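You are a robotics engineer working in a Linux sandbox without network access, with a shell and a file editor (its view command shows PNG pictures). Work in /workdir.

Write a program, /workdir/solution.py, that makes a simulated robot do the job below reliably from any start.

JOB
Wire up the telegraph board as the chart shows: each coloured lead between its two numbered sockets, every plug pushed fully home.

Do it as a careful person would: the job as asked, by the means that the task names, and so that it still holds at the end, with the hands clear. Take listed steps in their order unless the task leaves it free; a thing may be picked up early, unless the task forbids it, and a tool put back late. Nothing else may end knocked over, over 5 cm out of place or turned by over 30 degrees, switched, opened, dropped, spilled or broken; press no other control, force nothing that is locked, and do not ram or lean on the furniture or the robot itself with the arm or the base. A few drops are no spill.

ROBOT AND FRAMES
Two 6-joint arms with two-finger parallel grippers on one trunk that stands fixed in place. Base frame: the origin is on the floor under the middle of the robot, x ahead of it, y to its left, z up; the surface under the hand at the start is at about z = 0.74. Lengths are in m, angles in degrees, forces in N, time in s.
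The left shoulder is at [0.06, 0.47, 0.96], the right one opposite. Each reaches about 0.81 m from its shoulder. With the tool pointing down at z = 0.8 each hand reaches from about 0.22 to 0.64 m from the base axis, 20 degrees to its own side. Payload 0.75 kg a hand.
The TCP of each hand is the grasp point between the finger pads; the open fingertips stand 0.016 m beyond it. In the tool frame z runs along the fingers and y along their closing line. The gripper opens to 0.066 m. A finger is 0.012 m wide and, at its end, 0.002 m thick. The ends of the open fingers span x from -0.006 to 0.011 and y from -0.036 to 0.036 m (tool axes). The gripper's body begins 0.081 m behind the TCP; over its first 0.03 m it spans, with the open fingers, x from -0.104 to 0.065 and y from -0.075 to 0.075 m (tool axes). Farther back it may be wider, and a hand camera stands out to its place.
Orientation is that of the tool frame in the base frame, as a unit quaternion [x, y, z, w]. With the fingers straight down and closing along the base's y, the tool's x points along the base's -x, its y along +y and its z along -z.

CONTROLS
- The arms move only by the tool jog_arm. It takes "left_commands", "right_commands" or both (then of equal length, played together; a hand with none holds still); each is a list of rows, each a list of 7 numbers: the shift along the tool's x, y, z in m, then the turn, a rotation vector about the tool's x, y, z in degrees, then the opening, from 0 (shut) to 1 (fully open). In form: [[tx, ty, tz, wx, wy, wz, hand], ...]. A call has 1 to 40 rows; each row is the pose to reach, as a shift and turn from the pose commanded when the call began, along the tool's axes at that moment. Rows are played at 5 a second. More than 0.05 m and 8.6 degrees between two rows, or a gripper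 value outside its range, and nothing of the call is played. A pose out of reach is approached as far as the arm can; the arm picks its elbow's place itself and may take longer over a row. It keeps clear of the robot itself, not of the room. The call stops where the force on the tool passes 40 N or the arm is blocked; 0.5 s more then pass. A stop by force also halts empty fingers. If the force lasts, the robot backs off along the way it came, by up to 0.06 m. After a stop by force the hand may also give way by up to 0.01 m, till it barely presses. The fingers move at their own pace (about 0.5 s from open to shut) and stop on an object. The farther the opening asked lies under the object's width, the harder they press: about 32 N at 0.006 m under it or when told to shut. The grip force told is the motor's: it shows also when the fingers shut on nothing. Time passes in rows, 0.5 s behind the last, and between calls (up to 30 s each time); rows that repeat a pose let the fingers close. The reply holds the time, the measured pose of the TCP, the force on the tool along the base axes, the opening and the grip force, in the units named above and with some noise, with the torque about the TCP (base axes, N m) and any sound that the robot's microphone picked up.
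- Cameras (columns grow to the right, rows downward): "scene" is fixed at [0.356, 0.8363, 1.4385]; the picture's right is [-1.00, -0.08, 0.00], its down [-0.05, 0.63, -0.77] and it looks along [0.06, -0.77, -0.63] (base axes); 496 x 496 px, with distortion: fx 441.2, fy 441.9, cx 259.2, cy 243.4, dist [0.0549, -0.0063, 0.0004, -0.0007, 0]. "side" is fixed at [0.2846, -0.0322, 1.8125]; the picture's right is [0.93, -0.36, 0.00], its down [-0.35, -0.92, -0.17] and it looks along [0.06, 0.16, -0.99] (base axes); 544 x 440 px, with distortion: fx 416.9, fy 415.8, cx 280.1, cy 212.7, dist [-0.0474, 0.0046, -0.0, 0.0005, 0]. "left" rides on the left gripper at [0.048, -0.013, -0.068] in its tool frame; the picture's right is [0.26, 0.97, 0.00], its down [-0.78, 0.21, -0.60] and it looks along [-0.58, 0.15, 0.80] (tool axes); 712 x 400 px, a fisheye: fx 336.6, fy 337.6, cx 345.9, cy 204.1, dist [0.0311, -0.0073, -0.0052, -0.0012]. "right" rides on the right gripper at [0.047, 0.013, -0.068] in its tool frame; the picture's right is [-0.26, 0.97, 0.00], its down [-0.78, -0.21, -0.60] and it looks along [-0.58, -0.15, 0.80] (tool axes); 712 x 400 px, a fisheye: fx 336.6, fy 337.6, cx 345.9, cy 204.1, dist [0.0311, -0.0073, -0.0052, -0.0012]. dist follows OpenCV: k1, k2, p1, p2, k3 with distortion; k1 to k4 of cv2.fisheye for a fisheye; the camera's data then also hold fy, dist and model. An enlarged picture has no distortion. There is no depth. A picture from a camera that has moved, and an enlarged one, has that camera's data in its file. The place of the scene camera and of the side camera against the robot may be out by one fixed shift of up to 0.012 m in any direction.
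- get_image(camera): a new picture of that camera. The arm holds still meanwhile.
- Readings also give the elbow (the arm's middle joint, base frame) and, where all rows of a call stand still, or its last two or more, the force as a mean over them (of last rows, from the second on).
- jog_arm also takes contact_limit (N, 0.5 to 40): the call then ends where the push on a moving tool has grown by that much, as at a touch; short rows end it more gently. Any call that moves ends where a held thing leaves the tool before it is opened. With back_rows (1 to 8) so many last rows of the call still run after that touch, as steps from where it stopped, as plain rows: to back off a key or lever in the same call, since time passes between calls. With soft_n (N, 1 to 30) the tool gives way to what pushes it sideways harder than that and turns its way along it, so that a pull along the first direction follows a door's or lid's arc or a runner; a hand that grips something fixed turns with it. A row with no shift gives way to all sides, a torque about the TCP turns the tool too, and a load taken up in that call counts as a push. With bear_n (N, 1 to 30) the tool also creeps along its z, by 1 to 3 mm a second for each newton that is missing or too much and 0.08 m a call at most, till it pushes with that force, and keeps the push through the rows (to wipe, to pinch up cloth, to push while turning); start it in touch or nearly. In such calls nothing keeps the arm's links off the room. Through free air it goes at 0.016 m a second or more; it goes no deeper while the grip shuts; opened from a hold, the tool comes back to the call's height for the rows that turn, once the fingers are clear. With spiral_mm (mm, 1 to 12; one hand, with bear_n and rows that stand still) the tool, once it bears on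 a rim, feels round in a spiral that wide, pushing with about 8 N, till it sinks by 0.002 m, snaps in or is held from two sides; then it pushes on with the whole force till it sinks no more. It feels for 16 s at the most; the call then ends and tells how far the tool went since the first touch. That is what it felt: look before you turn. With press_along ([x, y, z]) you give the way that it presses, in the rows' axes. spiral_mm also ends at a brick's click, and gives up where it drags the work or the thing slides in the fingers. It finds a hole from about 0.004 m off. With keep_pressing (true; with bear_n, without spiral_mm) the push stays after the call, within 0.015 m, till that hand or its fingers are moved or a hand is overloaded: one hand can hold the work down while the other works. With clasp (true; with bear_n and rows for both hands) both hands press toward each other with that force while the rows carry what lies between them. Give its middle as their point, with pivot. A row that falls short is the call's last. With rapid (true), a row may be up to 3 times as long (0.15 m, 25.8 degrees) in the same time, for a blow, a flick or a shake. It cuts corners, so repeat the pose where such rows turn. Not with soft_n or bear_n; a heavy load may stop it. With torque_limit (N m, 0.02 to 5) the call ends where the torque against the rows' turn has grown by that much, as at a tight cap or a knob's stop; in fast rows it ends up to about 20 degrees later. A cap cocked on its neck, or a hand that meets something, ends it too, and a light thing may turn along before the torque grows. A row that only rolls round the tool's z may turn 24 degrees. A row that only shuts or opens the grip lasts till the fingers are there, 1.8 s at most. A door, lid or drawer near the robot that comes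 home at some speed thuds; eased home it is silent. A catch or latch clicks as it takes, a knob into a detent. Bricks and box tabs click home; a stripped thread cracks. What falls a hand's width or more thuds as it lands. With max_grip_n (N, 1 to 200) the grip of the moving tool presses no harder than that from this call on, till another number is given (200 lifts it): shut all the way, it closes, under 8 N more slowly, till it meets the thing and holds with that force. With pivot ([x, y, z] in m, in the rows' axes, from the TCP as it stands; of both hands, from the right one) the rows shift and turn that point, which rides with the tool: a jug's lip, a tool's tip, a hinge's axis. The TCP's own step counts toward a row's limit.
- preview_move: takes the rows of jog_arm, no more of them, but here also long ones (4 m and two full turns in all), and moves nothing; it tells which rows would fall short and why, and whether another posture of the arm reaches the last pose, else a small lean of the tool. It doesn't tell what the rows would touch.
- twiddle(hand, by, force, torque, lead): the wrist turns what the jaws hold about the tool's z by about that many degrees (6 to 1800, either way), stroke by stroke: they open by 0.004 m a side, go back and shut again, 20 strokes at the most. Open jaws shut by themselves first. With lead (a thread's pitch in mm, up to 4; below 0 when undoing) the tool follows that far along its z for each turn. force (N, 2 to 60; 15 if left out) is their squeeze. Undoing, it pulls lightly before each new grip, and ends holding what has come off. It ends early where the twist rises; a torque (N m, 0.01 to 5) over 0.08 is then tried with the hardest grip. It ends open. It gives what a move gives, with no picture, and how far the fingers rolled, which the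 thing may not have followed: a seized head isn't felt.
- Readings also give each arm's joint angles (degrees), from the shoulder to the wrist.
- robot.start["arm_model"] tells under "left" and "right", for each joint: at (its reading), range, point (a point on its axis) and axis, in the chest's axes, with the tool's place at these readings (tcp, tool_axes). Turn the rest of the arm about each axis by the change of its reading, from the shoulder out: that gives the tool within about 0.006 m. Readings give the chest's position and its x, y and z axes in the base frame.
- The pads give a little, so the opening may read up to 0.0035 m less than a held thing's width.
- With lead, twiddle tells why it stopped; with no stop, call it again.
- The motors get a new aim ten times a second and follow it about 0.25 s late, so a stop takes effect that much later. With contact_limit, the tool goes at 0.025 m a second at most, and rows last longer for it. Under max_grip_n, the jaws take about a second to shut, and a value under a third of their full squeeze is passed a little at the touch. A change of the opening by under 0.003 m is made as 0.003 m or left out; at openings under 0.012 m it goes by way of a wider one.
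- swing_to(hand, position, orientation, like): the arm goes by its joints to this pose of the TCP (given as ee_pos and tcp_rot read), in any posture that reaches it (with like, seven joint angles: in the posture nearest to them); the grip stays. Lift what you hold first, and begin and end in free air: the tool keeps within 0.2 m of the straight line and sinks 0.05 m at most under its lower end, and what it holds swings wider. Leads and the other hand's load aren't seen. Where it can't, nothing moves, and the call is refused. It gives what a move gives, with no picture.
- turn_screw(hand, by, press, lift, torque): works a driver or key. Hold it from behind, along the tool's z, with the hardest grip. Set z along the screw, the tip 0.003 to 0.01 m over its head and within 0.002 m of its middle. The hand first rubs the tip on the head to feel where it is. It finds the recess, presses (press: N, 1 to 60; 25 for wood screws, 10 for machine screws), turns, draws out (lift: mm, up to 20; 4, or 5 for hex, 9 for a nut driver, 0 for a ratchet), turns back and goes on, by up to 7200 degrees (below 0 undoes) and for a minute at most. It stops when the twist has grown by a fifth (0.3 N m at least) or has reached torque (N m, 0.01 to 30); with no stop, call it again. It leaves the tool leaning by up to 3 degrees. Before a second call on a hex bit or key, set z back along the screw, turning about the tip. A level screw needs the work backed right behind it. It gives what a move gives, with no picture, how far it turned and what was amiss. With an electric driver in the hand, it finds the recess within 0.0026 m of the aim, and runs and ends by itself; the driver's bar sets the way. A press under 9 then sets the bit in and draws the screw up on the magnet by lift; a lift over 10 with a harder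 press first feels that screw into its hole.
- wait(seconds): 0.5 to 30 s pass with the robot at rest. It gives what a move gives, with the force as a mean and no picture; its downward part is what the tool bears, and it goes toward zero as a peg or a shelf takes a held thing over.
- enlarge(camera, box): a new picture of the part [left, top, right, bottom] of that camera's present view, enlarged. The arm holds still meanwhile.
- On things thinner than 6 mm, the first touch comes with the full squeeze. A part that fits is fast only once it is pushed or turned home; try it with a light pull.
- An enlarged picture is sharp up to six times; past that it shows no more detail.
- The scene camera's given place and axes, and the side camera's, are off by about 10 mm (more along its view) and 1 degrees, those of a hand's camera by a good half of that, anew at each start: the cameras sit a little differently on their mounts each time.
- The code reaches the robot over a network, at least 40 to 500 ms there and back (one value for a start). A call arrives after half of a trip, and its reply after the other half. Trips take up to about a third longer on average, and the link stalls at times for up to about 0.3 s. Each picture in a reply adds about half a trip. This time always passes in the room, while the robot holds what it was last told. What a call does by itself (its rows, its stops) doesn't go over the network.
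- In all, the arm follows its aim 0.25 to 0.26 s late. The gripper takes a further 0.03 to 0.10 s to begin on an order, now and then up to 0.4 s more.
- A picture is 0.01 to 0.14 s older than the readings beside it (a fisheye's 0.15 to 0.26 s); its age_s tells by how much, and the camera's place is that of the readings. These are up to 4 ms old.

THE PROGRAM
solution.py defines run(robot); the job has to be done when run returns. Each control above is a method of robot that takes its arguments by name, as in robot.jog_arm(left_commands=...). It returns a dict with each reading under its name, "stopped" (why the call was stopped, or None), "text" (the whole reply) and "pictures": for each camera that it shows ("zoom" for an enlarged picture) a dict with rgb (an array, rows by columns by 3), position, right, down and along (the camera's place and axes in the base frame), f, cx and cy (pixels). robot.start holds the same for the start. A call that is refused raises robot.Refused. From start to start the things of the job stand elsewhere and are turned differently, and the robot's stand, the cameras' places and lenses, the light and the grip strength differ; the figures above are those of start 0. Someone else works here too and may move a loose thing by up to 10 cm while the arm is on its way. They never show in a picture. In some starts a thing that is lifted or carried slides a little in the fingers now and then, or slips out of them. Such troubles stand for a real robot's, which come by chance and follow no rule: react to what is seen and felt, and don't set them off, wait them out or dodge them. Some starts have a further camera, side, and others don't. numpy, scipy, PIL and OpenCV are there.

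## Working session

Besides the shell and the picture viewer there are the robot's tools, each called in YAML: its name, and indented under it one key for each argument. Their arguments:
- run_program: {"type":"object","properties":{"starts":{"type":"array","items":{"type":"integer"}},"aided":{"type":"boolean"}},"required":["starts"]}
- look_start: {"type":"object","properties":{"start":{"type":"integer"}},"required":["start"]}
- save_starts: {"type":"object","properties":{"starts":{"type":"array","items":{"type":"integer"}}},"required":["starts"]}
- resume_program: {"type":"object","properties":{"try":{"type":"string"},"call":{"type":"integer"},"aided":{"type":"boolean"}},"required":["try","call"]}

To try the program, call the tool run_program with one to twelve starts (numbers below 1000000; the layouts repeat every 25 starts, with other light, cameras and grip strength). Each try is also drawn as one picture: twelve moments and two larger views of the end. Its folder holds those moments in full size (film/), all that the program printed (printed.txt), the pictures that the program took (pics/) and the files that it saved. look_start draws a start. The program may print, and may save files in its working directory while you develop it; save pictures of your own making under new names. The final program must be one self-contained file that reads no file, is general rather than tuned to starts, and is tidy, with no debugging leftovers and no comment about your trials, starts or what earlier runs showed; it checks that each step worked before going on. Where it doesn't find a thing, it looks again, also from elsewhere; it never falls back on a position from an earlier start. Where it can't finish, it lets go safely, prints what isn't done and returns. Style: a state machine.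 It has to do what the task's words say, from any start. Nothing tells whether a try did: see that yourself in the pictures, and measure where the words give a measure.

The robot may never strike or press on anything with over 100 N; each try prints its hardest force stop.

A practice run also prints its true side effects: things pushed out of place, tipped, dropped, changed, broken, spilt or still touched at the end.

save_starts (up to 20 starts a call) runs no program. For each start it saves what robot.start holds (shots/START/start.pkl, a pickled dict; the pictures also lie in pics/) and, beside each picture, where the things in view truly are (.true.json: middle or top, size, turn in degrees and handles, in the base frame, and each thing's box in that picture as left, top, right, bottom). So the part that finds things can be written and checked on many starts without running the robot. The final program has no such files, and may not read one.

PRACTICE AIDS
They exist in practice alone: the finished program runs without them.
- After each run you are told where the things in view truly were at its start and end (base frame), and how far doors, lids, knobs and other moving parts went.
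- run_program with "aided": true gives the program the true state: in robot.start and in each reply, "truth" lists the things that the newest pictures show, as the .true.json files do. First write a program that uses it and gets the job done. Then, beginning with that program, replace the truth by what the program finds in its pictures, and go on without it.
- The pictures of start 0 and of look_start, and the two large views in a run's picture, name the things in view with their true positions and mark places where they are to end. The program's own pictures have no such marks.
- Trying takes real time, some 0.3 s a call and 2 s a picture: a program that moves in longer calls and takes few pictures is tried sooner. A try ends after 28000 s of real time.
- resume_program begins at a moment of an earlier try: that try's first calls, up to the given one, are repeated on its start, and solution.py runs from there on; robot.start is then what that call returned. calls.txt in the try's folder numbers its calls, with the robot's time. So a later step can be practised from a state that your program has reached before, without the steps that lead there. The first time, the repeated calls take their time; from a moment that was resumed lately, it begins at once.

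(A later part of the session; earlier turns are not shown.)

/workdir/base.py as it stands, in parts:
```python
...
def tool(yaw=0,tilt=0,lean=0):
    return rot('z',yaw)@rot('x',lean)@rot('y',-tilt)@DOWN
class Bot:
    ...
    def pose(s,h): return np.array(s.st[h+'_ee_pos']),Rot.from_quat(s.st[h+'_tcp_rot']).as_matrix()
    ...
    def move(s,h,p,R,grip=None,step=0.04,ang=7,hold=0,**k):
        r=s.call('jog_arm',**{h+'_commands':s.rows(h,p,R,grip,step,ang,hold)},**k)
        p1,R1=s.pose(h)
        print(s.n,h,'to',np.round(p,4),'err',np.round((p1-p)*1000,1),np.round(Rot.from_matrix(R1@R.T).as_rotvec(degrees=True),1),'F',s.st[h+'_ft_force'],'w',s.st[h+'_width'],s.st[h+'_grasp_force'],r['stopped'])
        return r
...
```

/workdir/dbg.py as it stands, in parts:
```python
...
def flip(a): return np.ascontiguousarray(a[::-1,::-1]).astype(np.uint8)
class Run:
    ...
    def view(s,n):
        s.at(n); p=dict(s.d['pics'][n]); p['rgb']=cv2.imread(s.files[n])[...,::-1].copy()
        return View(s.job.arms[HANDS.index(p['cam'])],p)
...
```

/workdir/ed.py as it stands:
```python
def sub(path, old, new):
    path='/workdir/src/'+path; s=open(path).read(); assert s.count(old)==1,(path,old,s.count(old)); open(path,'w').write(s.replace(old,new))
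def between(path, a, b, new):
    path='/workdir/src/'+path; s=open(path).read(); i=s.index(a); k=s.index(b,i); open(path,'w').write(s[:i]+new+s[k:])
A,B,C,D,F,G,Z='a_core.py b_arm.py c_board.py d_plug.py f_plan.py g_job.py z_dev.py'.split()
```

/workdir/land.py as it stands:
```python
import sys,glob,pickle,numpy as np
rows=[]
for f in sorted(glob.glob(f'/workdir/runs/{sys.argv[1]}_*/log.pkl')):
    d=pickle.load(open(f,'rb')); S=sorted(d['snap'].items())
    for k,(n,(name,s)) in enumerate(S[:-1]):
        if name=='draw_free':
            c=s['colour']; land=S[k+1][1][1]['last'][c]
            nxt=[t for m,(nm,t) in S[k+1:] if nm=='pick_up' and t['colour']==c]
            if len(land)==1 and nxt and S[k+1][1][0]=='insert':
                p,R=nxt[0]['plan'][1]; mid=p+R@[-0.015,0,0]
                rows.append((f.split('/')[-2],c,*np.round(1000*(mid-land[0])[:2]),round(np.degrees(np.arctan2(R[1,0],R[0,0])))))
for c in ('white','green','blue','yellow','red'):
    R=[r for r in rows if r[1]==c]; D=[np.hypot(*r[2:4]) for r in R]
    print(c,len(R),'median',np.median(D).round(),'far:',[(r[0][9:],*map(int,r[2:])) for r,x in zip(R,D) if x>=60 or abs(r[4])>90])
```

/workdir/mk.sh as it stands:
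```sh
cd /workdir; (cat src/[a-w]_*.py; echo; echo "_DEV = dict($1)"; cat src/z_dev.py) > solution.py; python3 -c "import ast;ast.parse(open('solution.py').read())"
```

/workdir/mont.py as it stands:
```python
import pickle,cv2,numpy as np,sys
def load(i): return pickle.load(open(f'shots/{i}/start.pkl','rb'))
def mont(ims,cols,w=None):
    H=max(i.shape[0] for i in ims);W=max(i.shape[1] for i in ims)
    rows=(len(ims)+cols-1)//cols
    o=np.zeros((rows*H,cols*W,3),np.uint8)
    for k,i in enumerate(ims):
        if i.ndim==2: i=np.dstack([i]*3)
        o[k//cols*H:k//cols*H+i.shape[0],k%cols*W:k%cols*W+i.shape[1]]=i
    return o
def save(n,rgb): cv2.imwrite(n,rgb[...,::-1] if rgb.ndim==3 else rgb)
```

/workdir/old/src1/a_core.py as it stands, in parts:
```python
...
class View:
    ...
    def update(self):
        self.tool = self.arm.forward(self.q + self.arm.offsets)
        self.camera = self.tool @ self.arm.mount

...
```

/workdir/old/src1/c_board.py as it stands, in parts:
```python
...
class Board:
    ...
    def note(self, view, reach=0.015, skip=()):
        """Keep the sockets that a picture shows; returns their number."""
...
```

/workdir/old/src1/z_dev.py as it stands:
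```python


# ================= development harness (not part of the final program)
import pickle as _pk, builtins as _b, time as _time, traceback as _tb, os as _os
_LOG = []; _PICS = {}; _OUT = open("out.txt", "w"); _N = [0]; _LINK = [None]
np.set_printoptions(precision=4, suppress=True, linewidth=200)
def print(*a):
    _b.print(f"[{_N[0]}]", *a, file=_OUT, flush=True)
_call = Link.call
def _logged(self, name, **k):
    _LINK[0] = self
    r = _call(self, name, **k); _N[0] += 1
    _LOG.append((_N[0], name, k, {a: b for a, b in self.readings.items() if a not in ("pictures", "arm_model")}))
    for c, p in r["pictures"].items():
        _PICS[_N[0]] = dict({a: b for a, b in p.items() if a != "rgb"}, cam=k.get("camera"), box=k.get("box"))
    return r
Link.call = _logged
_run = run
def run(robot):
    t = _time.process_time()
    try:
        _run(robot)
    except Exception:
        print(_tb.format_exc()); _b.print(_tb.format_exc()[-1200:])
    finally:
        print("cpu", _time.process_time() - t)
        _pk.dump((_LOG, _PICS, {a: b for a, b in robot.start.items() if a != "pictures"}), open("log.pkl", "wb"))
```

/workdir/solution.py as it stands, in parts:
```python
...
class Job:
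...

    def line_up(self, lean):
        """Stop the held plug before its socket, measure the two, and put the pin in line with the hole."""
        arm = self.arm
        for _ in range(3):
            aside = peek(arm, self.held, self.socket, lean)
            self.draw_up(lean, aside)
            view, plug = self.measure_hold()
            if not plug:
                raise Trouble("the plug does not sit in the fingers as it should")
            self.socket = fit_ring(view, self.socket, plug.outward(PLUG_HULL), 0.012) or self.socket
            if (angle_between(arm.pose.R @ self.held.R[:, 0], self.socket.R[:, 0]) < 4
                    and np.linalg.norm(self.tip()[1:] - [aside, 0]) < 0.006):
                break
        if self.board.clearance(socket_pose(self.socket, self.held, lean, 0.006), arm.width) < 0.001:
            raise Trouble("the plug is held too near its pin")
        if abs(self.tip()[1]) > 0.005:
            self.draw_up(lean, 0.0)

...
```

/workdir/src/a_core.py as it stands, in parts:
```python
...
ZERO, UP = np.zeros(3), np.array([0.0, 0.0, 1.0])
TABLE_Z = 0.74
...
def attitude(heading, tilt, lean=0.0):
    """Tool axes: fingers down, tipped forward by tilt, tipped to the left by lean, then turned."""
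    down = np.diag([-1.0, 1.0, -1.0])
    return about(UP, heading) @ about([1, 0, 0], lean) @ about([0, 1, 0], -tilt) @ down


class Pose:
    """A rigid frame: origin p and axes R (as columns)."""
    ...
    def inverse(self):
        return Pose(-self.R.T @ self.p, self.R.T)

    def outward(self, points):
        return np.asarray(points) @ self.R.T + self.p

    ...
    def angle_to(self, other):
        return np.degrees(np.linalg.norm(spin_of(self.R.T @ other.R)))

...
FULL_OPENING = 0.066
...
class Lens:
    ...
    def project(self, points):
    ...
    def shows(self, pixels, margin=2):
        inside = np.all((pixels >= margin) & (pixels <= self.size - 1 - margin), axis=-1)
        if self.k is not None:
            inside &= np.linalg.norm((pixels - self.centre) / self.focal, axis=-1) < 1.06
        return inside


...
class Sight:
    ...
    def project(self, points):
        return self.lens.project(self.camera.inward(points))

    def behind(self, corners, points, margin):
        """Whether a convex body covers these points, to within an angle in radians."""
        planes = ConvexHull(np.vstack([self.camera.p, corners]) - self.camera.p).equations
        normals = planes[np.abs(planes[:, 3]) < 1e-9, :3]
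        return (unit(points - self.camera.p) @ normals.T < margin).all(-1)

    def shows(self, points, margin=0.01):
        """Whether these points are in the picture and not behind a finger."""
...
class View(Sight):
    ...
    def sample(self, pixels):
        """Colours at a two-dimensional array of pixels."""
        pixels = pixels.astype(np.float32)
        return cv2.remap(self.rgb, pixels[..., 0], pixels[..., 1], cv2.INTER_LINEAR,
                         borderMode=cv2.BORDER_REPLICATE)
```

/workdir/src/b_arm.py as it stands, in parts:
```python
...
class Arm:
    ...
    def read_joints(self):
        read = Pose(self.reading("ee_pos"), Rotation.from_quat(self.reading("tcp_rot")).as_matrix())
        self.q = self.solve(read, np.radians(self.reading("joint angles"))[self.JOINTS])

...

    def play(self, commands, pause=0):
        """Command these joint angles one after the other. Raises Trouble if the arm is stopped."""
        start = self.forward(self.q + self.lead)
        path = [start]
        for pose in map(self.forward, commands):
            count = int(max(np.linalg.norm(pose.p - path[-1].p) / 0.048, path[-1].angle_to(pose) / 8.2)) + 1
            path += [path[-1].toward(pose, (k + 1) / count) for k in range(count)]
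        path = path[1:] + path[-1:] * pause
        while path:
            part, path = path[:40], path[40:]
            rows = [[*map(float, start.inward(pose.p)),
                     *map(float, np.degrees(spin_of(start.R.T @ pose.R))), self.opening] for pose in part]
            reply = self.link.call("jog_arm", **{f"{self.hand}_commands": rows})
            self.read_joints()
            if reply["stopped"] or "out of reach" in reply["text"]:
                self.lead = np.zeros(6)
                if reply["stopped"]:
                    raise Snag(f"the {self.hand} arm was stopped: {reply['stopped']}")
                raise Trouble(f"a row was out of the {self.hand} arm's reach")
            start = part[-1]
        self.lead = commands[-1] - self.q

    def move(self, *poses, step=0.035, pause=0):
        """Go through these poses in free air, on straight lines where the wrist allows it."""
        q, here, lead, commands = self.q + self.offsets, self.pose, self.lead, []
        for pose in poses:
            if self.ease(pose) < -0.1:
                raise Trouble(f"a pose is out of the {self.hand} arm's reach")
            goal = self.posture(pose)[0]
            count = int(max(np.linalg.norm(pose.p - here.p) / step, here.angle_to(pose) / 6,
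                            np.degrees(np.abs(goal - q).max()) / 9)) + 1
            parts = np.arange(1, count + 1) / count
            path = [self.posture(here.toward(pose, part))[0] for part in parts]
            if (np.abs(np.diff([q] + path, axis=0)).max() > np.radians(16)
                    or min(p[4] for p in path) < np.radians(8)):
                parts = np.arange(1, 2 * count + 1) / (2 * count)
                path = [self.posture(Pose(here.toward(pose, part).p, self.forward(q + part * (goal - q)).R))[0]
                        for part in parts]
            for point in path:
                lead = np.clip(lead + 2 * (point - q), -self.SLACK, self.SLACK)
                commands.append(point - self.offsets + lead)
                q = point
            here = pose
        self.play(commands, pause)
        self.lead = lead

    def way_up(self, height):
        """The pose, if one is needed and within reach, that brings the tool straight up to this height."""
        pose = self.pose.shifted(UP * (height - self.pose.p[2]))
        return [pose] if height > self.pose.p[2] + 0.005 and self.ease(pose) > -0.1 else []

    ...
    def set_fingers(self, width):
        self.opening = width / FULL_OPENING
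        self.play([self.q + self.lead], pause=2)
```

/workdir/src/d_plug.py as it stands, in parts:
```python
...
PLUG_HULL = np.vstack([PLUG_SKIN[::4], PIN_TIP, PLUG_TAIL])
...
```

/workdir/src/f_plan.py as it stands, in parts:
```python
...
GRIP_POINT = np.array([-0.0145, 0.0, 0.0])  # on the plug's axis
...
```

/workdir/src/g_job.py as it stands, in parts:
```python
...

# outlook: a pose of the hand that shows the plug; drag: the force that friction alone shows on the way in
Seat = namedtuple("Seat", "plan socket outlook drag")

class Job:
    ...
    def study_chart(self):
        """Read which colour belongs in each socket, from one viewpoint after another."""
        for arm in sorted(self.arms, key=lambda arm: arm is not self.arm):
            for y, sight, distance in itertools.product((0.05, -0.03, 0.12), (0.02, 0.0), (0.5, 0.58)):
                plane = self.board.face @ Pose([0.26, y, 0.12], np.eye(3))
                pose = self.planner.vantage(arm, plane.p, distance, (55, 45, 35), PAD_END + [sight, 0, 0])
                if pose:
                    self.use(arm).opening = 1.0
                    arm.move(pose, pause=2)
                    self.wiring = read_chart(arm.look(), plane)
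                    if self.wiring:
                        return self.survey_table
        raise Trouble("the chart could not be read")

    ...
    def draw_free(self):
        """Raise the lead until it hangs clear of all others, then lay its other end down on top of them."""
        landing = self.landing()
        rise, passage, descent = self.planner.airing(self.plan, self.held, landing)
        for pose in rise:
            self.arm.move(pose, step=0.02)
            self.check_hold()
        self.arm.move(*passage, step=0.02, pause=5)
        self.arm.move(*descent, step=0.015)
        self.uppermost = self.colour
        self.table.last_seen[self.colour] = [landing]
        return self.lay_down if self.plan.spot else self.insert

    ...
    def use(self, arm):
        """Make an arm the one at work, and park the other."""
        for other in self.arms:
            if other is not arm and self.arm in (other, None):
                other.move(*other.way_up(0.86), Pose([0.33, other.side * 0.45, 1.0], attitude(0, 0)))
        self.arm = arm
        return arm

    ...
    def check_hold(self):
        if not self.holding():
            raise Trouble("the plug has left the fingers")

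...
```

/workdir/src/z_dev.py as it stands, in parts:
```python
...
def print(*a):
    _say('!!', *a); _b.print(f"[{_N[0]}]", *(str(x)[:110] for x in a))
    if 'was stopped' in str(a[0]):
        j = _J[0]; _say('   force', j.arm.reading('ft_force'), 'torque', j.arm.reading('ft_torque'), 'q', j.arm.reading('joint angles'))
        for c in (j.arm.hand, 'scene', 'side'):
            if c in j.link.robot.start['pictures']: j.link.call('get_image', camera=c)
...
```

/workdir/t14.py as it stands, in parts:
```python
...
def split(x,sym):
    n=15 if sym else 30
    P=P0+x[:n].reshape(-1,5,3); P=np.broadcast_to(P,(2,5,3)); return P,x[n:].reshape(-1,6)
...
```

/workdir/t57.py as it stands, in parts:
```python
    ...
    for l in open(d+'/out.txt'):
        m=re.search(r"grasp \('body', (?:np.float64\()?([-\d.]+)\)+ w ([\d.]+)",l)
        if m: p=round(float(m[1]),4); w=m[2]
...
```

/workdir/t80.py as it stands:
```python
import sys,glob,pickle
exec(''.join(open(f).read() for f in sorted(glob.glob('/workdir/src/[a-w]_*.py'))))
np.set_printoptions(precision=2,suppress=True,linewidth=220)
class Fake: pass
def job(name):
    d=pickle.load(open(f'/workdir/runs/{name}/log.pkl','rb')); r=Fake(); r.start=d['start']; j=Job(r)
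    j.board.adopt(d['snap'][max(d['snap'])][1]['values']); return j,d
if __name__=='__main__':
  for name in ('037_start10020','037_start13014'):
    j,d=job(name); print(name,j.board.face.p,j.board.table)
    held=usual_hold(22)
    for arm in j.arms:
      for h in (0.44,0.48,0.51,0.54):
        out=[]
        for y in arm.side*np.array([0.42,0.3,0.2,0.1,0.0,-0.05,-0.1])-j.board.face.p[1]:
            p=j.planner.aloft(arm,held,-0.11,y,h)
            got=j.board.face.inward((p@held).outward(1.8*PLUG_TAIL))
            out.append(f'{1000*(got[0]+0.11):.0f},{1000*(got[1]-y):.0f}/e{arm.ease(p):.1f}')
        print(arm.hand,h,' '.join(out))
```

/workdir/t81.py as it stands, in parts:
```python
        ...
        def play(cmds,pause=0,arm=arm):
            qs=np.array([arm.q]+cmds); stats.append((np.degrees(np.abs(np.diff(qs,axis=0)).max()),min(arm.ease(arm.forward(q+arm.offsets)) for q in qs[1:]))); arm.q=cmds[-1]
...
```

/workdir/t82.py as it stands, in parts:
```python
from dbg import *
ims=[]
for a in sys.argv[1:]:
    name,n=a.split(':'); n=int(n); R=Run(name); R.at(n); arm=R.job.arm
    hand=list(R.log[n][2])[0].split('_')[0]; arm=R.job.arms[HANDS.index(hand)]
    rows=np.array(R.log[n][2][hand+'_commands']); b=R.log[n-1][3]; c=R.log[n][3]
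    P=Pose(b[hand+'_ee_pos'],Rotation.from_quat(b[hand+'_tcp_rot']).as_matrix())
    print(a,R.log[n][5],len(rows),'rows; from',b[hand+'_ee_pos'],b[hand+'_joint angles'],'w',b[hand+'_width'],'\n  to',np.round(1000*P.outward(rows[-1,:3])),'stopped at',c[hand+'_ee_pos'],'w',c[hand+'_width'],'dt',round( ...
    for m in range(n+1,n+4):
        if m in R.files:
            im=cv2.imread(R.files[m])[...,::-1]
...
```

View /workdir/v/s.png

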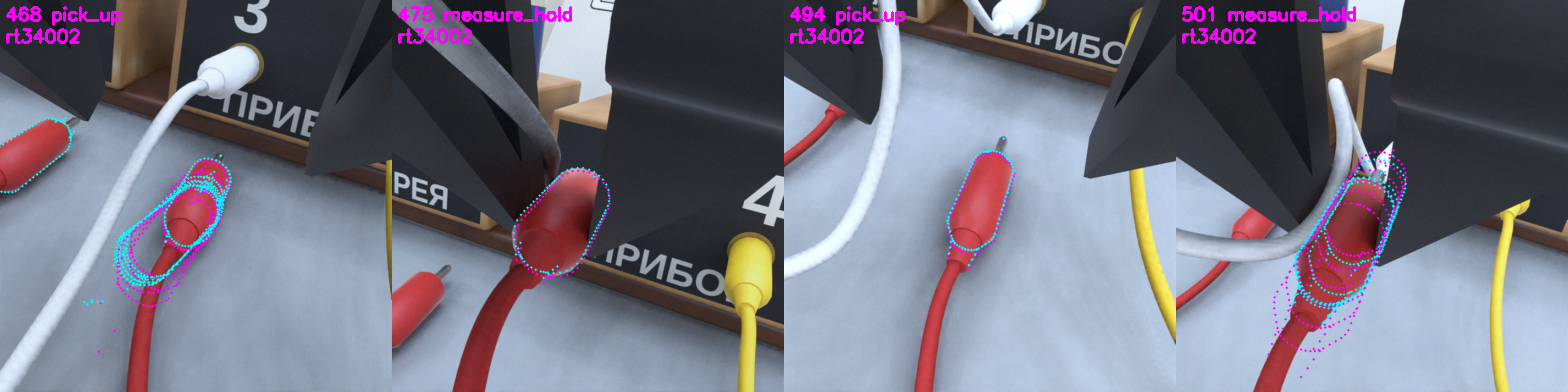

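```bash
cd /workdir && cat > t83.py <<'E'
from dbg import *
out=[]
for f in sorted(glob.glob(f'/workdir/runs/{sys.argv[1]}_*/log.pkl')):
    name=f.split('/')[-2]; R=Run(name)
    for n,(state,s) in sorted(R.d['snap'].items()):
        if state!='examine' or n+1 not in R.notes: continue
        v=R.view(n+1); note=max(R.notes[n+1],key=lambda x:x[4]); plug=Pose(*note[3]); colour=note[1]
        held=v.tool.inverse()@plug
        z=np.linspace(-0.02,held.outward(GRIP_POINT)[2]-0.012,24)
        pad=np.stack(np.meshgrid(np.linspace(-0.002,0.008,11),v.arm.side*v.width/2,z),-1)[0]
        pts=v.tool.outward(pad); px=v.project(pts); seen=v.shows(pts,0.02)&~v.behind(plug.outward(PLUG_HULL),pts,0.02)
        ratio=v.sample(px)/v.arm.grey; b=ratio.max(-1)[seen]
        im=v.rgb.astype(np.uint8).copy()
        for q in px[seen][::3]: cv2.circle(im,tuple(int(x) for x in q),3,(0,255,255),-1)
        out.append((name[9:],n+1,colour,int(seen.sum()),*(np.percentile(b,[10,50,90]) if len(b) else [0,0,0]),cv2.resize(flip(im),(230,230),interpolation=cv2.INTER_AREA)))
out.sort(key=lambda r:-r[6])
print(len(out),'seen',np.percentile([r[3] for r in out],[0,10,50,100]),'p90',(100*np.percentile([r[6] for r in out],[50,90,95])).round())
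ims=[]
for r in out[:7]+[r for r in out[7:] if r[0]=='34002' and r[1] in (475,501)]:
    print(r[:4],[round(float(x),2) for x in r[4:7]]); cv2.putText(r[7],f'{r[0]} {r[1]}',(3,14),0,0.5,(255,0,255),1); ims.append(r[7])
save('v/s.png',mont(ims,7))
E
python3 t83.py 042
```

```text
149 seen [240. 258. 264. 264.] p90 [31. 39. 45.]
('36010', 117, 'white', 257) [0.37, 0.4, 1.04]
('36010', 527, 'red', 240) [0.28, 0.3, 0.98]
('36010', 73, 'white', 249) [0.34, 0.43, 0.92]
('36010', 316, 'blue', 252) [0.25, 0.27, 0.88]
('36010', 382, 'yellow', 257) [0.35, 0.41, 0.69]
('34002', 475, 'red', 264) [0.12, 0.26, 0.63]
('36010', 156, 'green', 258) [0.23, 0.25, 0.48]
('34002', 501, 'red', 264) [0.15, 0.25, 0.29]
```

View /workdir/v/s.png

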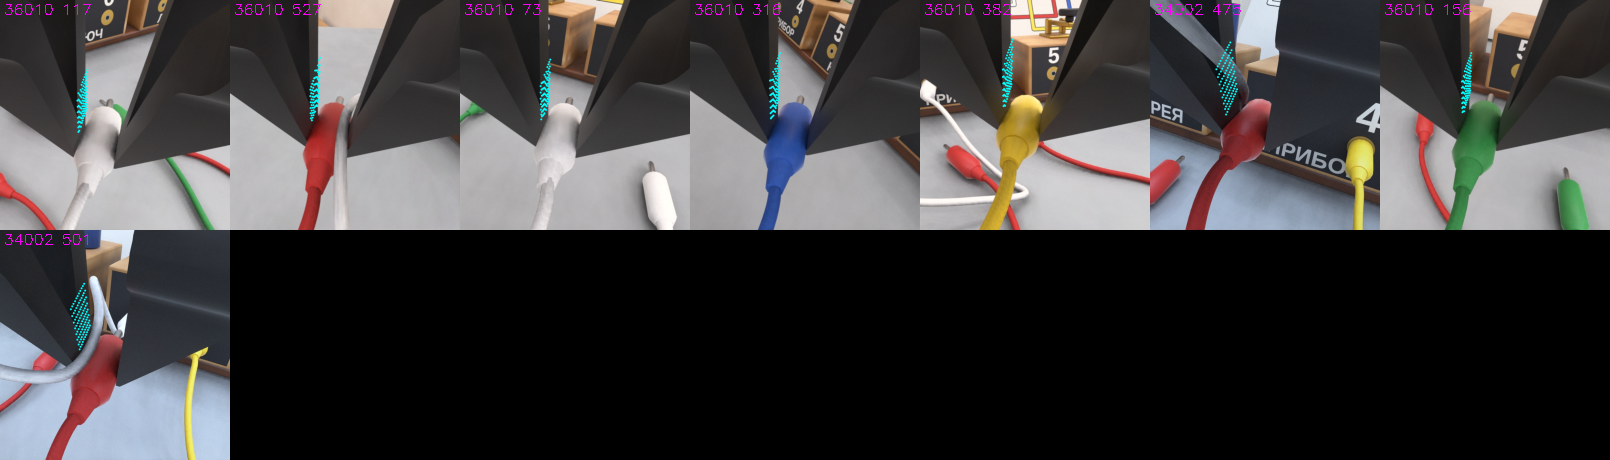

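```bash
cd /workdir && python3 - <<'E'
from ed import *
sub(B,'def play(self, commands, pause=0):','def play(self, commands, pause=0, **limits):')
sub(B,'''**{f"{self.hand}_commands": rows})''','''**{f"{self.hand}_commands": rows}, **limits)''')
sub(B,'def move(self, *poses, step=0.035, pause=0):','def move(self, *poses, step=0.035, pause=0, **limits):')
sub(B,'        self.play(commands, pause)\n','        self.play(commands, pause, **limits)\n')
sub(G,'''
# outlook: a pose''','''MOST_TUG = 18  # N, on a lead that is being raised
TRAVEL_Z = TABLE_Z + 0.12  # where an empty hand is clear of the cords

# outlook: a pose''')
sub(G,'''            self.arm.move(pose, step=0.02)
            self.check_hold()''','''            self.arm.move(pose, step=0.02, contact_limit=MOST_TUG)
            self.check_hold()''')
sub(G,'''        self.use(arm).opening = 1.0
        arm.move(pose, pause=1)
''','''        self.use(arm).move(*arm.way_up(TRAVEL_Z), pose, pause=1)
        if arm.opening < 1:
            arm.set_fingers(FULL_OPENING)
''')
sub(G,'other.way_up(0.86)','other.way_up(TRAVEL_Z)')
E
sh mk.sh "most=1400"
```

```text
(no output)
```

run_program:
  starts: [34002,32018,36010,42020,43000,44021]

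```text
start 34002: the program ran to its end; ended at 1371 s after 752 calls; force stops 0; side effects: none; picture: runs/043_start34002/film.png
truly, at the start (base frame, m): red lead middle [0.388, 0.266, 0.743]; red plug middle [0.492, 0.31, 0.746], turned -81.0 degrees; red plug middle [0.5, 0.255, 0.746], turned -81.0 degrees; blue lead middle [0.374, -0.238, 0.744]; blue plug middle [0.471, -0.179, 0.747], turned -74.0 degrees; blue plug middle [0.489, -0.233, 0.746], turned -73.0 degrees; green lead middle [0.379, 0.126, 0.743]; green plug middle [0.492, 0.119, 0.746], turned -108.0 degrees; green plug middle [0.476, 0.066, 0.746], turned -108.0 degrees; yellow lead middle [0.238, 0.385, 0.732]; yellow plug middle [0.35, 0.385, 0.747], turned -104.0 degrees; yellow plug middle [0.336, 0.332, 0.746], turned -104.0 degrees; white lead middle [0.382, -0.138, 0.743]; white plug middle [0.469, -0.067, 0.746], turned -65.0 degrees; white plug middle [0.493, -0.118, 0.746], turned -65.0 degrees
truly, at the end (base frame, m): red lead middle [0.433, 0.233, 0.756]; red plug middle [0.532, 0.344, 0.776], turned -90.0 degrees; red plug middle [0.532, 0.126, 0.776], turned -90.0 degrees; blue lead middle [0.433, -0.043, 0.756]; blue plug middle [0.532, 0.074, 0.776], turned -90.0 degrees; blue plug middle [0.532, -0.144, 0.776], turned -90.0 degrees; green lead middle [0.442, -0.099, 0.77]; green plug middle [0.532, -0.196, 0.776], turned -90.0 degrees; green plug middle [0.532, -0.061, 0.776], turned 90.0 degrees; yellow lead middle [0.433, 0.102, 0.756]; yellow plug middle [0.532, 0.209, 0.776], turned -90.0 degrees; yellow plug middle [0.532, -0.009, 0.776], turned -90.0 degrees; white lead middle [0.443, 0.302, 0.771]; white plug middle [0.532, 0.261,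 0.776], turned 90.0 degrees; white plug middle [0.531, 0.396, 0.776], turned -90.0 degrees
[484] draw_free: the left arm was stopped: stopped in row 5 (left hand): the force on the tool changed by as much as
[512] draw_free: the left arm was stopped: stopped in row 6 (left hand): the force on the tool changed by as much as
[568] draw_free: the left arm was stopped: stopped in row 6 (left hand): the force on the tool changed by as much as

start 32018: the program ran to its end; ended at 858 s after 576 calls; force stops 0; side effects: none; picture: runs/043_start32018/film.png
truly, at the start (base frame, m): red lead middle [0.381, 0.259, 0.743]; red plug middle [0.491, 0.233, 0.746], turned -118.0 degrees; red plug middle [0.465, 0.183, 0.746], turned -118.0 degrees; blue lead middle [0.383, -0.112, 0.743]; blue plug middle [0.492, -0.145, 0.746], turned -122.0 degrees; blue plug middle [0.463, -0.193, 0.746], turned -122.0 degrees; green lead middle [0.333, 0.026, 0.743]; green plug middle [0.434, 0.076, 0.746], turned -78.0 degrees; green plug middle [0.447, 0.022, 0.747], turned -80.0 degrees; yellow lead middle [0.347, 0.318, 0.744]; yellow plug middle [0.456, 0.352, 0.746], turned -87.0 degrees; yellow plug middle [0.458, 0.295, 0.746], turned -87.0 degrees; white lead middle [0.357, -0.026, 0.744]; white plug middle [0.471, -0.035, 0.746], turned -109.0 degrees; white plug middle [0.451, -0.088, 0.746], turned -107.0 degrees
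truly, at the end (base frame, m): red lead middle [0.432, 0.233, 0.758]; red plug middle [0.532, 0.344, 0.776], turned -90.0 degrees; red plug middle [0.532, 0.126, 0.776], turned -90.0 degrees; blue lead middle [0.434, -0.032, 0.753]; blue plug middle [0.532, 0.074, 0.776], turned -90.0 degrees; blue plug middle [0.532, -0.144, 0.776], turned -90.0 degrees; green lead middle [0.43, -0.145, 0.764]; green plug middle [0.532, -0.061, 0.776], turned 90.0 degrees; green plug middle [0.532, -0.196, 0.776], turned -90.0 degrees; yellow lead middle [0.438, 0.117, 0.756]; yellow plug middle [0.532, 0.209, 0.776], turned -90.0 degrees; yellow plug middle [0.532, -0.009, 0.776], turned -90.0 degrees; white lead middle [0.424, 0.327, 0.756]; white plug middle [0.532, 0.396, 0.776], turned -90.0 degrees; white plug middle [0.532, 0.261, 0.776], turned -90.0 degrees
[157] draw_free: the right arm was stopped: stopped in row 1 (right hand): the force on the tool changed by as much

start 36010: the program ran to its end; ended at 998 s after 606 calls; force stops 0; side effects: none; picture: runs/043_start36010/film.png
truly, at the start (base frame, m): red lead middle [0.368, 0.16, 0.743]; red plug middle [0.451, 0.237, 0.746], turned -61.0 degrees; red plug middle [0.478, 0.188, 0.746], turned -61.0 degrees; blue lead middle [0.38, -0.21, 0.743]; blue plug middle [0.461, -0.13, 0.746], turned -60.0 degrees; blue plug middle [0.49, -0.179, 0.746], turned -60.0 degrees; green lead middle [0.336, 0.094, 0.744]; green plug middle [0.442, 0.133, 0.746], turned -85.0 degrees; green plug middle [0.448, 0.077, 0.746], turned -85.0 degrees; yellow lead middle [0.33, 0.432, 0.743]; yellow plug middle [0.439, 0.398, 0.746], turned -122.0 degrees; yellow plug middle [0.409, 0.35, 0.746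], turned -122.0 degrees; white lead middle [0.309, -0.067, 0.743]; white plug middle [0.409, -0.013, 0.746], turned -76.0 degrees; white plug middle [0.422, -0.068, 0.746], turned -76.0 degrees
truly, at the end (base frame, m): red lead middle [0.432, 0.236, 0.757]; red plug middle [0.532, 0.344, 0.776], turned -90.0 degrees; red plug middle [0.532, 0.126, 0.776], turned -90.0 degrees; blue lead middle [0.436, -0.022, 0.765]; blue plug middle [0.532, -0.144, 0.776], turned -90.0 degrees; blue plug middle [0.532, 0.074, 0.776], turned 90.0 degrees; green lead middle [0.44, -0.12, 0.76]; green plug middle [0.532, -0.061, 0.776], turned -90.0 degrees; green plug middle [0.532, -0.196, 0.776], turned -90.0 degrees; yellow lead middle [0.444, 0.117, 0.768]; yellow plug middle [0.532, -0.009, 0.776], turned -90.0 degrees; yellow plug middle [0.532, 0.209, 0.776], turned 90.0 degrees; white lead middle [0.423, 0.322, 0.759]; white plug middle [0.532, 0.396, 0.776], turned -90.0 degrees; white plug middle [0.532, 0.261, 0.776], turned -90.0 degrees

start 42020: the program ran to its end; ended at 849 s after 595 calls; force stops 0; side effects: none; picture: runs/043_start42020/film.png
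truly, at the start (base frame, m): red lead middle [0.329, 0.271, 0.744]; red plug middle [0.439, 0.24, 0.746], turned -121.0 degrees; red plug middle [0.41, 0.193, 0.746], turned -121.0 degrees; blue lead middle [0.394, -0.145, 0.743]; blue plug middle [0.498, -0.19, 0.746], turned -128.0 degrees; blue plug middle [0.464, -0.234, 0.746], turned -128.0 degrees; green lead middle [0.356, 0.157, 0.743]; green plug middle [0.469, 0.145, 0.746], turned -110.0 degrees; green plug middle [0.45, 0.093, 0.746], turned -110.0 degrees; yellow lead middle [0.273, 0.315, 0.741]; yellow plug middle [0.386, 0.327, 0.746], turned -99.0 degrees; yellow plug middle [0.377, 0.272, 0.747], turned -98.0 degrees; white lead middle [0.361, -0.008, 0.743]; white plug middle [0.474, -0.003, 0.746], turned -102.0 degrees; white plug middle [0.462, -0.058, 0.746], turned -102.0 degrees
truly, at the end (base frame, m): red lead middle [0.432, 0.234, 0.758]; red plug middle [0.532, 0.344, 0.776], turned -90.0 degrees; red plug middle [0.532, 0.126, 0.776], turned -90.0 degrees; blue lead middle [0.432, -0.041, 0.755]; blue plug middle [0.532, 0.074, 0.776], turned -90.0 degrees; blue plug middle [0.532, -0.144, 0.776], turned -90.0 degrees; green lead middle [0.432, -0.105, 0.774]; green plug middle [0.532, -0.196, 0.776], turned -90.0 degrees; green plug middle [0.532, -0.061, 0.776], turned 90.0 degrees; yellow lead middle [0.434, 0.098, 0.757]; yellow plug middle [0.532, 0.209, 0.776], turned -90.0 degrees; yellow plug middle [0.531, -0.009, 0.776], turned -91.0 degrees; white lead middle [0.423, 0.328, 0.757]; white plug middle [0.532, 0.396, 0.776], turned -90.0 degrees; white plug middle [0.532, 0.261, 0.776], turned -90.0 degrees

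start 43000: the program ran to its end; ended at 880 s after 636 calls; force stops 0; side effects: none; picture: runs/043_start43000/film.png
truly, at the start (base frame, m): red lead middle [0.334, 0.211, 0.743]; red plug middle [0.415, 0.289, 0.746], turned -61.0 degrees; red plug middle [0.443, 0.241, 0.747], turned -62.0 degrees; blue lead middle [0.285, -0.162, 0.742]; blue plug middle [0.397, -0.15, 0.746], turned -98.0 degrees; blue plug middle [0.39, -0.205, 0.746], turned -98.0 degrees; green lead middle [0.367, 0.169, 0.744]; green plug middle [0.479, 0.151, 0.746], turned -114.0 degrees; green plug middle [0.456, 0.1, 0.746], turned -113.0 degrees; yellow lead middle [0.24, 0.386, 0.734]; yellow plug middle [0.352, 0.402, 0.747], turned -97.0 degrees; yellow plug middle [0.345, 0.347, 0.747], turned -96.0 degrees; white lead middle [0.352, -0.05, 0.743]; white plug middle [0.463, -0.032, 0.746], turned -95.0 degrees; white plug middle [0.458, -0.088, 0.746], turned -95.0 degrees
truly, at the end (base frame, m): red lead middle [0.448, 0.212, 0.774]; red plug middle [0.532, 0.344, 0.776], turned 90.0 degrees; red plug middle [0.532, 0.126, 0.776], turned 71.0 degrees; blue lead middle [0.433, -0.037, 0.755]; blue plug middle [0.532, 0.074, 0.776], turned -90.0 degrees; blue plug middle [0.532, -0.144, 0.776], turned -90.0 degrees; green lead middle [0.447, -0.159, 0.766]; green plug middle [0.532, -0.196, 0.776], turned 94.0 degrees; green plug middle [0.532, -0.061, 0.776], turned -90.0 degrees; yellow lead middle [0.433, 0.11, 0.758]; yellow plug middle [0.532, 0.209, 0.776], turned -90.0 degrees; yellow plug middle [0.532, -0.009, 0.776], turned -91.0 degrees; white lead middle [0.425, 0.327, 0.755]; white plug middle [0.532, 0.396, 0.776], turned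 -90.0 degrees; white plug middle [0.532, 0.261, 0.776], turned -90.0 degrees

start 44021: the program ran to its end; ended at 840 s after 550 calls; force stops 0; side effects: none; picture: runs/043_start44021/film.png
truly, at the start (base frame, m): red lead middle [0.367, 0.285, 0.744]; red plug middle [0.466, 0.341, 0.747], turned -75.0 degrees; red plug middle [0.481, 0.287, 0.746], turned -75.0 degrees; blue lead middle [0.321, -0.101, 0.743]; blue plug middle [0.433, -0.116, 0.746], turned -112.0 degrees; blue plug middle [0.412, -0.168, 0.746], turned -112.0 degrees; green lead middle [0.335, 0.11, 0.744]; green plug middle [0.435, 0.162, 0.746], turned -77.0 degrees; green plug middle [0.448, 0.107, 0.746], turned -77.0 degrees; yellow lead middle [0.374, 0.361, 0.743]; yellow plug middle [0.444, 0.45, 0.746], turned -53.0 degrees; yellow plug middle [0.479, 0.406, 0.746], turned -53.0 degrees; white lead middle [0.371, 0.062, 0.743]; white plug middle [0.481, 0.036, 0.746], turned -118.0 degrees; white plug middle [0.455, -0.014, 0.746], turned -118.0 degrees
truly, at the end (base frame, m): red lead middle [0.431, 0.285, 0.758]; red plug middle [0.532, 0.394, 0.776], turned -90.0 degrees; red plug middle [0.532, 0.176, 0.776], turned -90.0 degrees; blue lead middle [0.432, 0.015, 0.756]; blue plug middle [0.532, 0.124, 0.776], turned -90.0 degrees; blue plug middle [0.532, -0.094, 0.776], turned -90.0 degrees; green lead middle [0.425, -0.081, 0.755]; green plug middle [0.532, -0.011, 0.776], turned -90.0 degrees; green plug middle [0.532, -0.146, 0.776], turned -90.0 degrees; yellow lead middle [0.434, 0.15, 0.754]; yellow plug middle [0.532, 0.259, 0.776], turned -90.0 degrees; yellow plug middle [0.532, 0.041, 0.776], turned -90.0 degrees; white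 lead middle [0.425, 0.374, 0.759]; white plug middle [0.531, 0.446, 0.776], turned -90.0 degrees; white plug middle [0.532, 0.311, 0.776], turned -90.0 degrees
```

```bash
cd /workdir && cp old/final_036.py solution.py; python3 land.py 043; grep -h -A1 "was stopped" runs/043_start*/out.txt | grep "force \[" | cut -c1-140; grep -h "was stopped" runs/043_start32018/out.txt | cut -c1-330; grep -v "hold\|force" runs/043_start34002/out.txt | awk -F'[][]' '$2>=455 && $2<=640' | sed 's/ring.*idle/../; s/ring.*//; s/ off .*//; s/np.float64//' | cut -c1-90; python3 t82.py 043_start32018:157 043_start34002:484 043_start34002:512 043_start34002:568 && python3 -c "
import cv2; im=cv2.imread('/workdir/v/s.png'); import numpy as np
t=[im[k*440:k*440+350,:620] for k in range(4)]; cv2.imwrite('/workdir/v/s.png',np.vstack([np.hstack(t[:2]),np.hstack(t[2:])]))"
```

```text
white 6 median 15.0 far: [('42020', 13, 59, -45)]
green 6 median 21.0 far: [('32018', 22, -34, 101)]
blue 6 median 27.0 far: []
yellow 6 median 27.0 far: []
red 6 median 13.0 far: []
[157]    force [-6.8, -13.8, -1.9] torque [0.14, -0.14, 0.03] q [61.2, 47.8, 0.0, 41.4, -17.2, 56.8, 31.0]
[484]    force [-2.3, 4.2, -2.0] torque [-0.23, 0.06, -0.1] q [37.2, 16.7, 0.0, 119.5, -53.3, 22.3, 80.0]
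[512]    force [-2.1, 4.2, -0.6] torque [-0.2, -0.1, -0.05] q [24.7, 9.9, 0.0, 125.2, -33.3, 19.7, 50.1]
[568]    force [3.1, 0.4, -4.2] torque [0.01, 0.13, 0.01] q [32.1, 6.6, 0.0, 120.8, -7.6, 23.2, 14.7]
[157] !! draw_free: the right arm was stopped: stopped in row 1 (right hand): the force on the tool changed by as much as was asked; the commanded pose now lies on the row's line, as far along as the tool got
[463]   push 7 IN snap n 8 5 .. 7.0 3.7/13 5.9/7 7.3/7 8.4/15 13.5/13 13.7/26 
[467]   gap 7 -0.6 . ag 1.0 
[472] pick_up red l (35, 0, 0) [492. 256. 744.] h9 -> 5 cost 0.4
[481]   grasp ('body', (-0.0145)) w 0.0118
[483] draw_free
[487] recover
[488] lay_down red l (35, 0, 0) [494. 256. 744.] h9 -> [453. 258. 744.] h-4 cost 0.4
[502] pick_up red l (28, 0, 0) [484. 311. 744.] h9 -> 2 cost 0.5
[509]   grasp ('body', (-0.0145)) w 0.012
[511] draw_free
[515] recover
[516] lay_down red l (28, 0, 0) [485. 312. 744.] h10 -> [453. 325. 744.] h10 cost 0.5
[532] pick_up red l (18, 0, 0) [450. 318. 744.] h3 -> 2 cost 0.2
[541]   grasp ('body', (-0.0145)) w 0.0118
[543] !! put back
[543] lay_down red l (18, 0, 0) [450. 317. 744.] h3 -> [450. 317. 744.] h3 cost 0.2
[557] pick_up red l (22, 0, 0) [451. 257. 744.] h-3 -> 5 cost 0.1
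[565]   grasp ('body', (-0.0145)) w 0.0118
[567] draw_free
[571] recover
[572] lay_down red l (22, 0, 0) [452. 257. 744.] h-3 -> [437. 257. 744.] h-25 cost 0.1
[585] pick_up red l (18, 0, 0) [450. 319. 744.] h-2 -> 2 cost 0.3
[592]   grasp ('body', (-0.0145)) w 0.0118
[594] !! put back
[594] lay_down red l (18, 0, 0) [451. 318. 744.] h-2 -> [451. 318. 744.] h-2 cost 0.3
[606] pick_up red l (18, 0, 0) [435. 256. 744.] h-11 -> 5 cost 0.2
[614]   grasp ('pin', 0.012) w 0.002
[615] lay_down red l (18, 0, 0) [436. 256. 744.] h-11 -> [408. 221. 744.] h30 cost 0.4
[630] pick_up red l (22, 0, 0) [409. 220. 744.] h18 -> 5 cost 0.0
[639]   grasp ('body', (-0.0145)) w 0.0118
043_start32018:157 move 6 rows; from [0.4301, 0.0958, 0.9623] [60.9, 48.4, 0.0, 40.2, -16.7, 57.8, 30.6] w 0.0117 
  to [ 418.  102. 1083.] stopped at [0.4281, 0.0969, 0.9635] w 0.0117 dt 1.7
043_start34002:484 move 13 rows; from [0.4626, 0.2413, 0.8197] [39.8, 24.2, 0.0, 114.7, -60.9, 28.1, 101.6] w 0.0118 
  to [433. 213. 959.] stopped at [0.4523, 0.2491, 0.8489] w 0.0118 dt 4.1
043_start34002:512 move 13 rows; from [0.4591, 0.3036, 0.8209] [30.9, 19.6, 0.0, 119.7, -47.8, 24.7, 83.0] w 0.012 
  to [432. 277. 957.] stopped at [0.4523, 0.3299, 0.86] w 0.0123 dt 4.4
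043_start34002:568 move 8 rows; from [0.4249, 0.2521, 0.8221] [36.2, 18.3, 0.0, 118.9, -28.0, 24.8, 58.2] w 0.0118 
  to [429. 223. 956.] stopped at [0.4304, 0.2503, 0.8955] w 0.0118 dt 6.3
```

View /workdir/v/s.png

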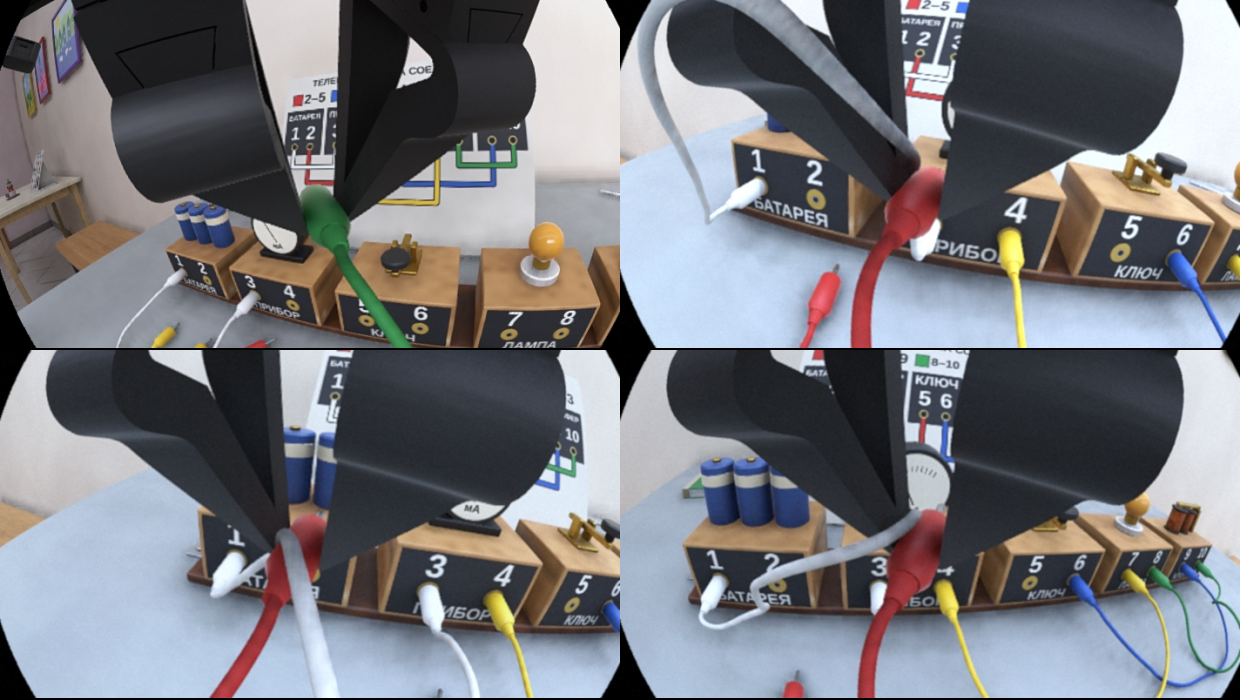

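```bash
cd /workdir && cat > t84.py <<'E'
from t80 import *
# miss of the parked hand (an open-loop move to a fixed pose) before and after the stops
for name in ('043_start34002','043_start32018','042_start34002'):
    j,d=job(name); out=[]
    for n,kind,k,rd,_,caller in d['log']:
        if kind!='jog_arm' or n<50: continue
        arm=j.arms['right_commands' in k]; j.link.readings.update(rd); arm.read_joints()
        miss=arm.pose.p-[0.33,arm.side*0.45,1.0]
        if rd['stopped']: out.append(f'[{n} {arm.hand[0]} STOP]')
        if np.linalg.norm(miss)<0.05: out.append(f"{n}{arm.hand[0]}:{np.round(1000*miss).astype(int).tolist()}/{arm.pose.angle_to(Pose(ZERO,attitude(0,0))):.1f}")
    print(name,' '.join(out))
# force readings at the ends of free moves
N=[];Z=[]
for f in sorted(glob.glob('/workdir/runs/0[34][2-7]_*/log.pkl')):
    d=pickle.load(open(f,'rb')); L={l[0]:l for l in d['log']}
    for n,(s,t) in d['snap'].items():
        if s=='draw_free' and n+1 in L and not L[n+1][3]['stopped']:
            F=np.array(L[n+1][3][t['arm']+'_ft_force']); N.append(np.linalg.norm(F)); Z.append(F[2])
print(len(N),'norm',np.percentile(N,[50,90,99,100]),'z',np.percentile(Z,[0,1,50,99,100]))
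E
python3 t84.py
```

```text
043_start34002 51r:[1, -1, -2]/1.1 58l:[0, 0, 0]/0.9 91r:[-1, 1, -1]/1.2 204l:[-1, 1, -3]/1.3 348r:[0, 1, -3]/1.3 [484 l STOP] [512 l STOP] [568 l STOP] 745l:[-2, 0, -4]/1.8 752r:[0, 0, 1]/1.1
043_start32018 51r:[-1, 0, 2]/0.9 58l:[0, 2, 0]/0.6 61r:[-2, 1, -2]/1.2 141l:[-1, 0, 0]/0.9 [157 r STOP] 169r:[0, -2, -5]/2.7 172l:[-1, -1, 1]/1.3 301r:[-1, -2, -2]/1.2 569l:[-2, -1, -5]/1.8 576r:[0, 2, 0]/1.8
042_start34002 51r:[0, -1, -1]/1.4 58l:[1, -1, 2]/0.6 91r:[-4, -1, -1]/1.2 200l:[0, 0, -4]/1.3 339r:[1, 0, -3]/1.2 [476 l STOP] [502 l STOP] 651l:[-1, 0, -3]/1.4 658r:[1, 0, 4]/1.2
277 norm [ 5.05  6.58 13.04 15.9 ] z [-6.4 -6.  -4.4 -0.2  0.5]
```

```bash
cd /workdir && python3 - <<'E'
from ed import *
sub(G,'''            self.arm.move(pose, step=0.02, contact_limit=MOST_TUG)
            self.check_hold()
''','''            self.tug(pose)
''')
sub(G,'''MOST_TUG = 18  # N, on a lead that is being raised
''','''LIGHT_TUG, FIRM_TUG = 18, 25  # N, on a lead that is being raised
''')
sub(G,'''    def line_up(self, lean):''','''    def tug(self, pose):
        """Raise the held lead gently. The joints' friction alone can stop the hand once, but a snag does so twice."""
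        try:
            self.arm.move(pose, step=0.02, contact_limit=LIGHT_TUG)
        except Snag:
            self.check_hold()
            self.arm.move(pose, step=0.02, contact_limit=FIRM_TUG)
        self.check_hold()

    def line_up(self, lean):''')
E
cat src/[a-w]_*.py > solution.py && cp solution.py old/final_044.py && cp -r src old/src_044 && awk 'length>120' solution.py; python3 -m pyflakes solution.py 2>&1 | head -3; python3 -c "import solution; print('imports')"; grep -c "_DEV\|pickle\|open(" solution.py
```

```text
python3.13: No module named pyflakes
imports
0
```

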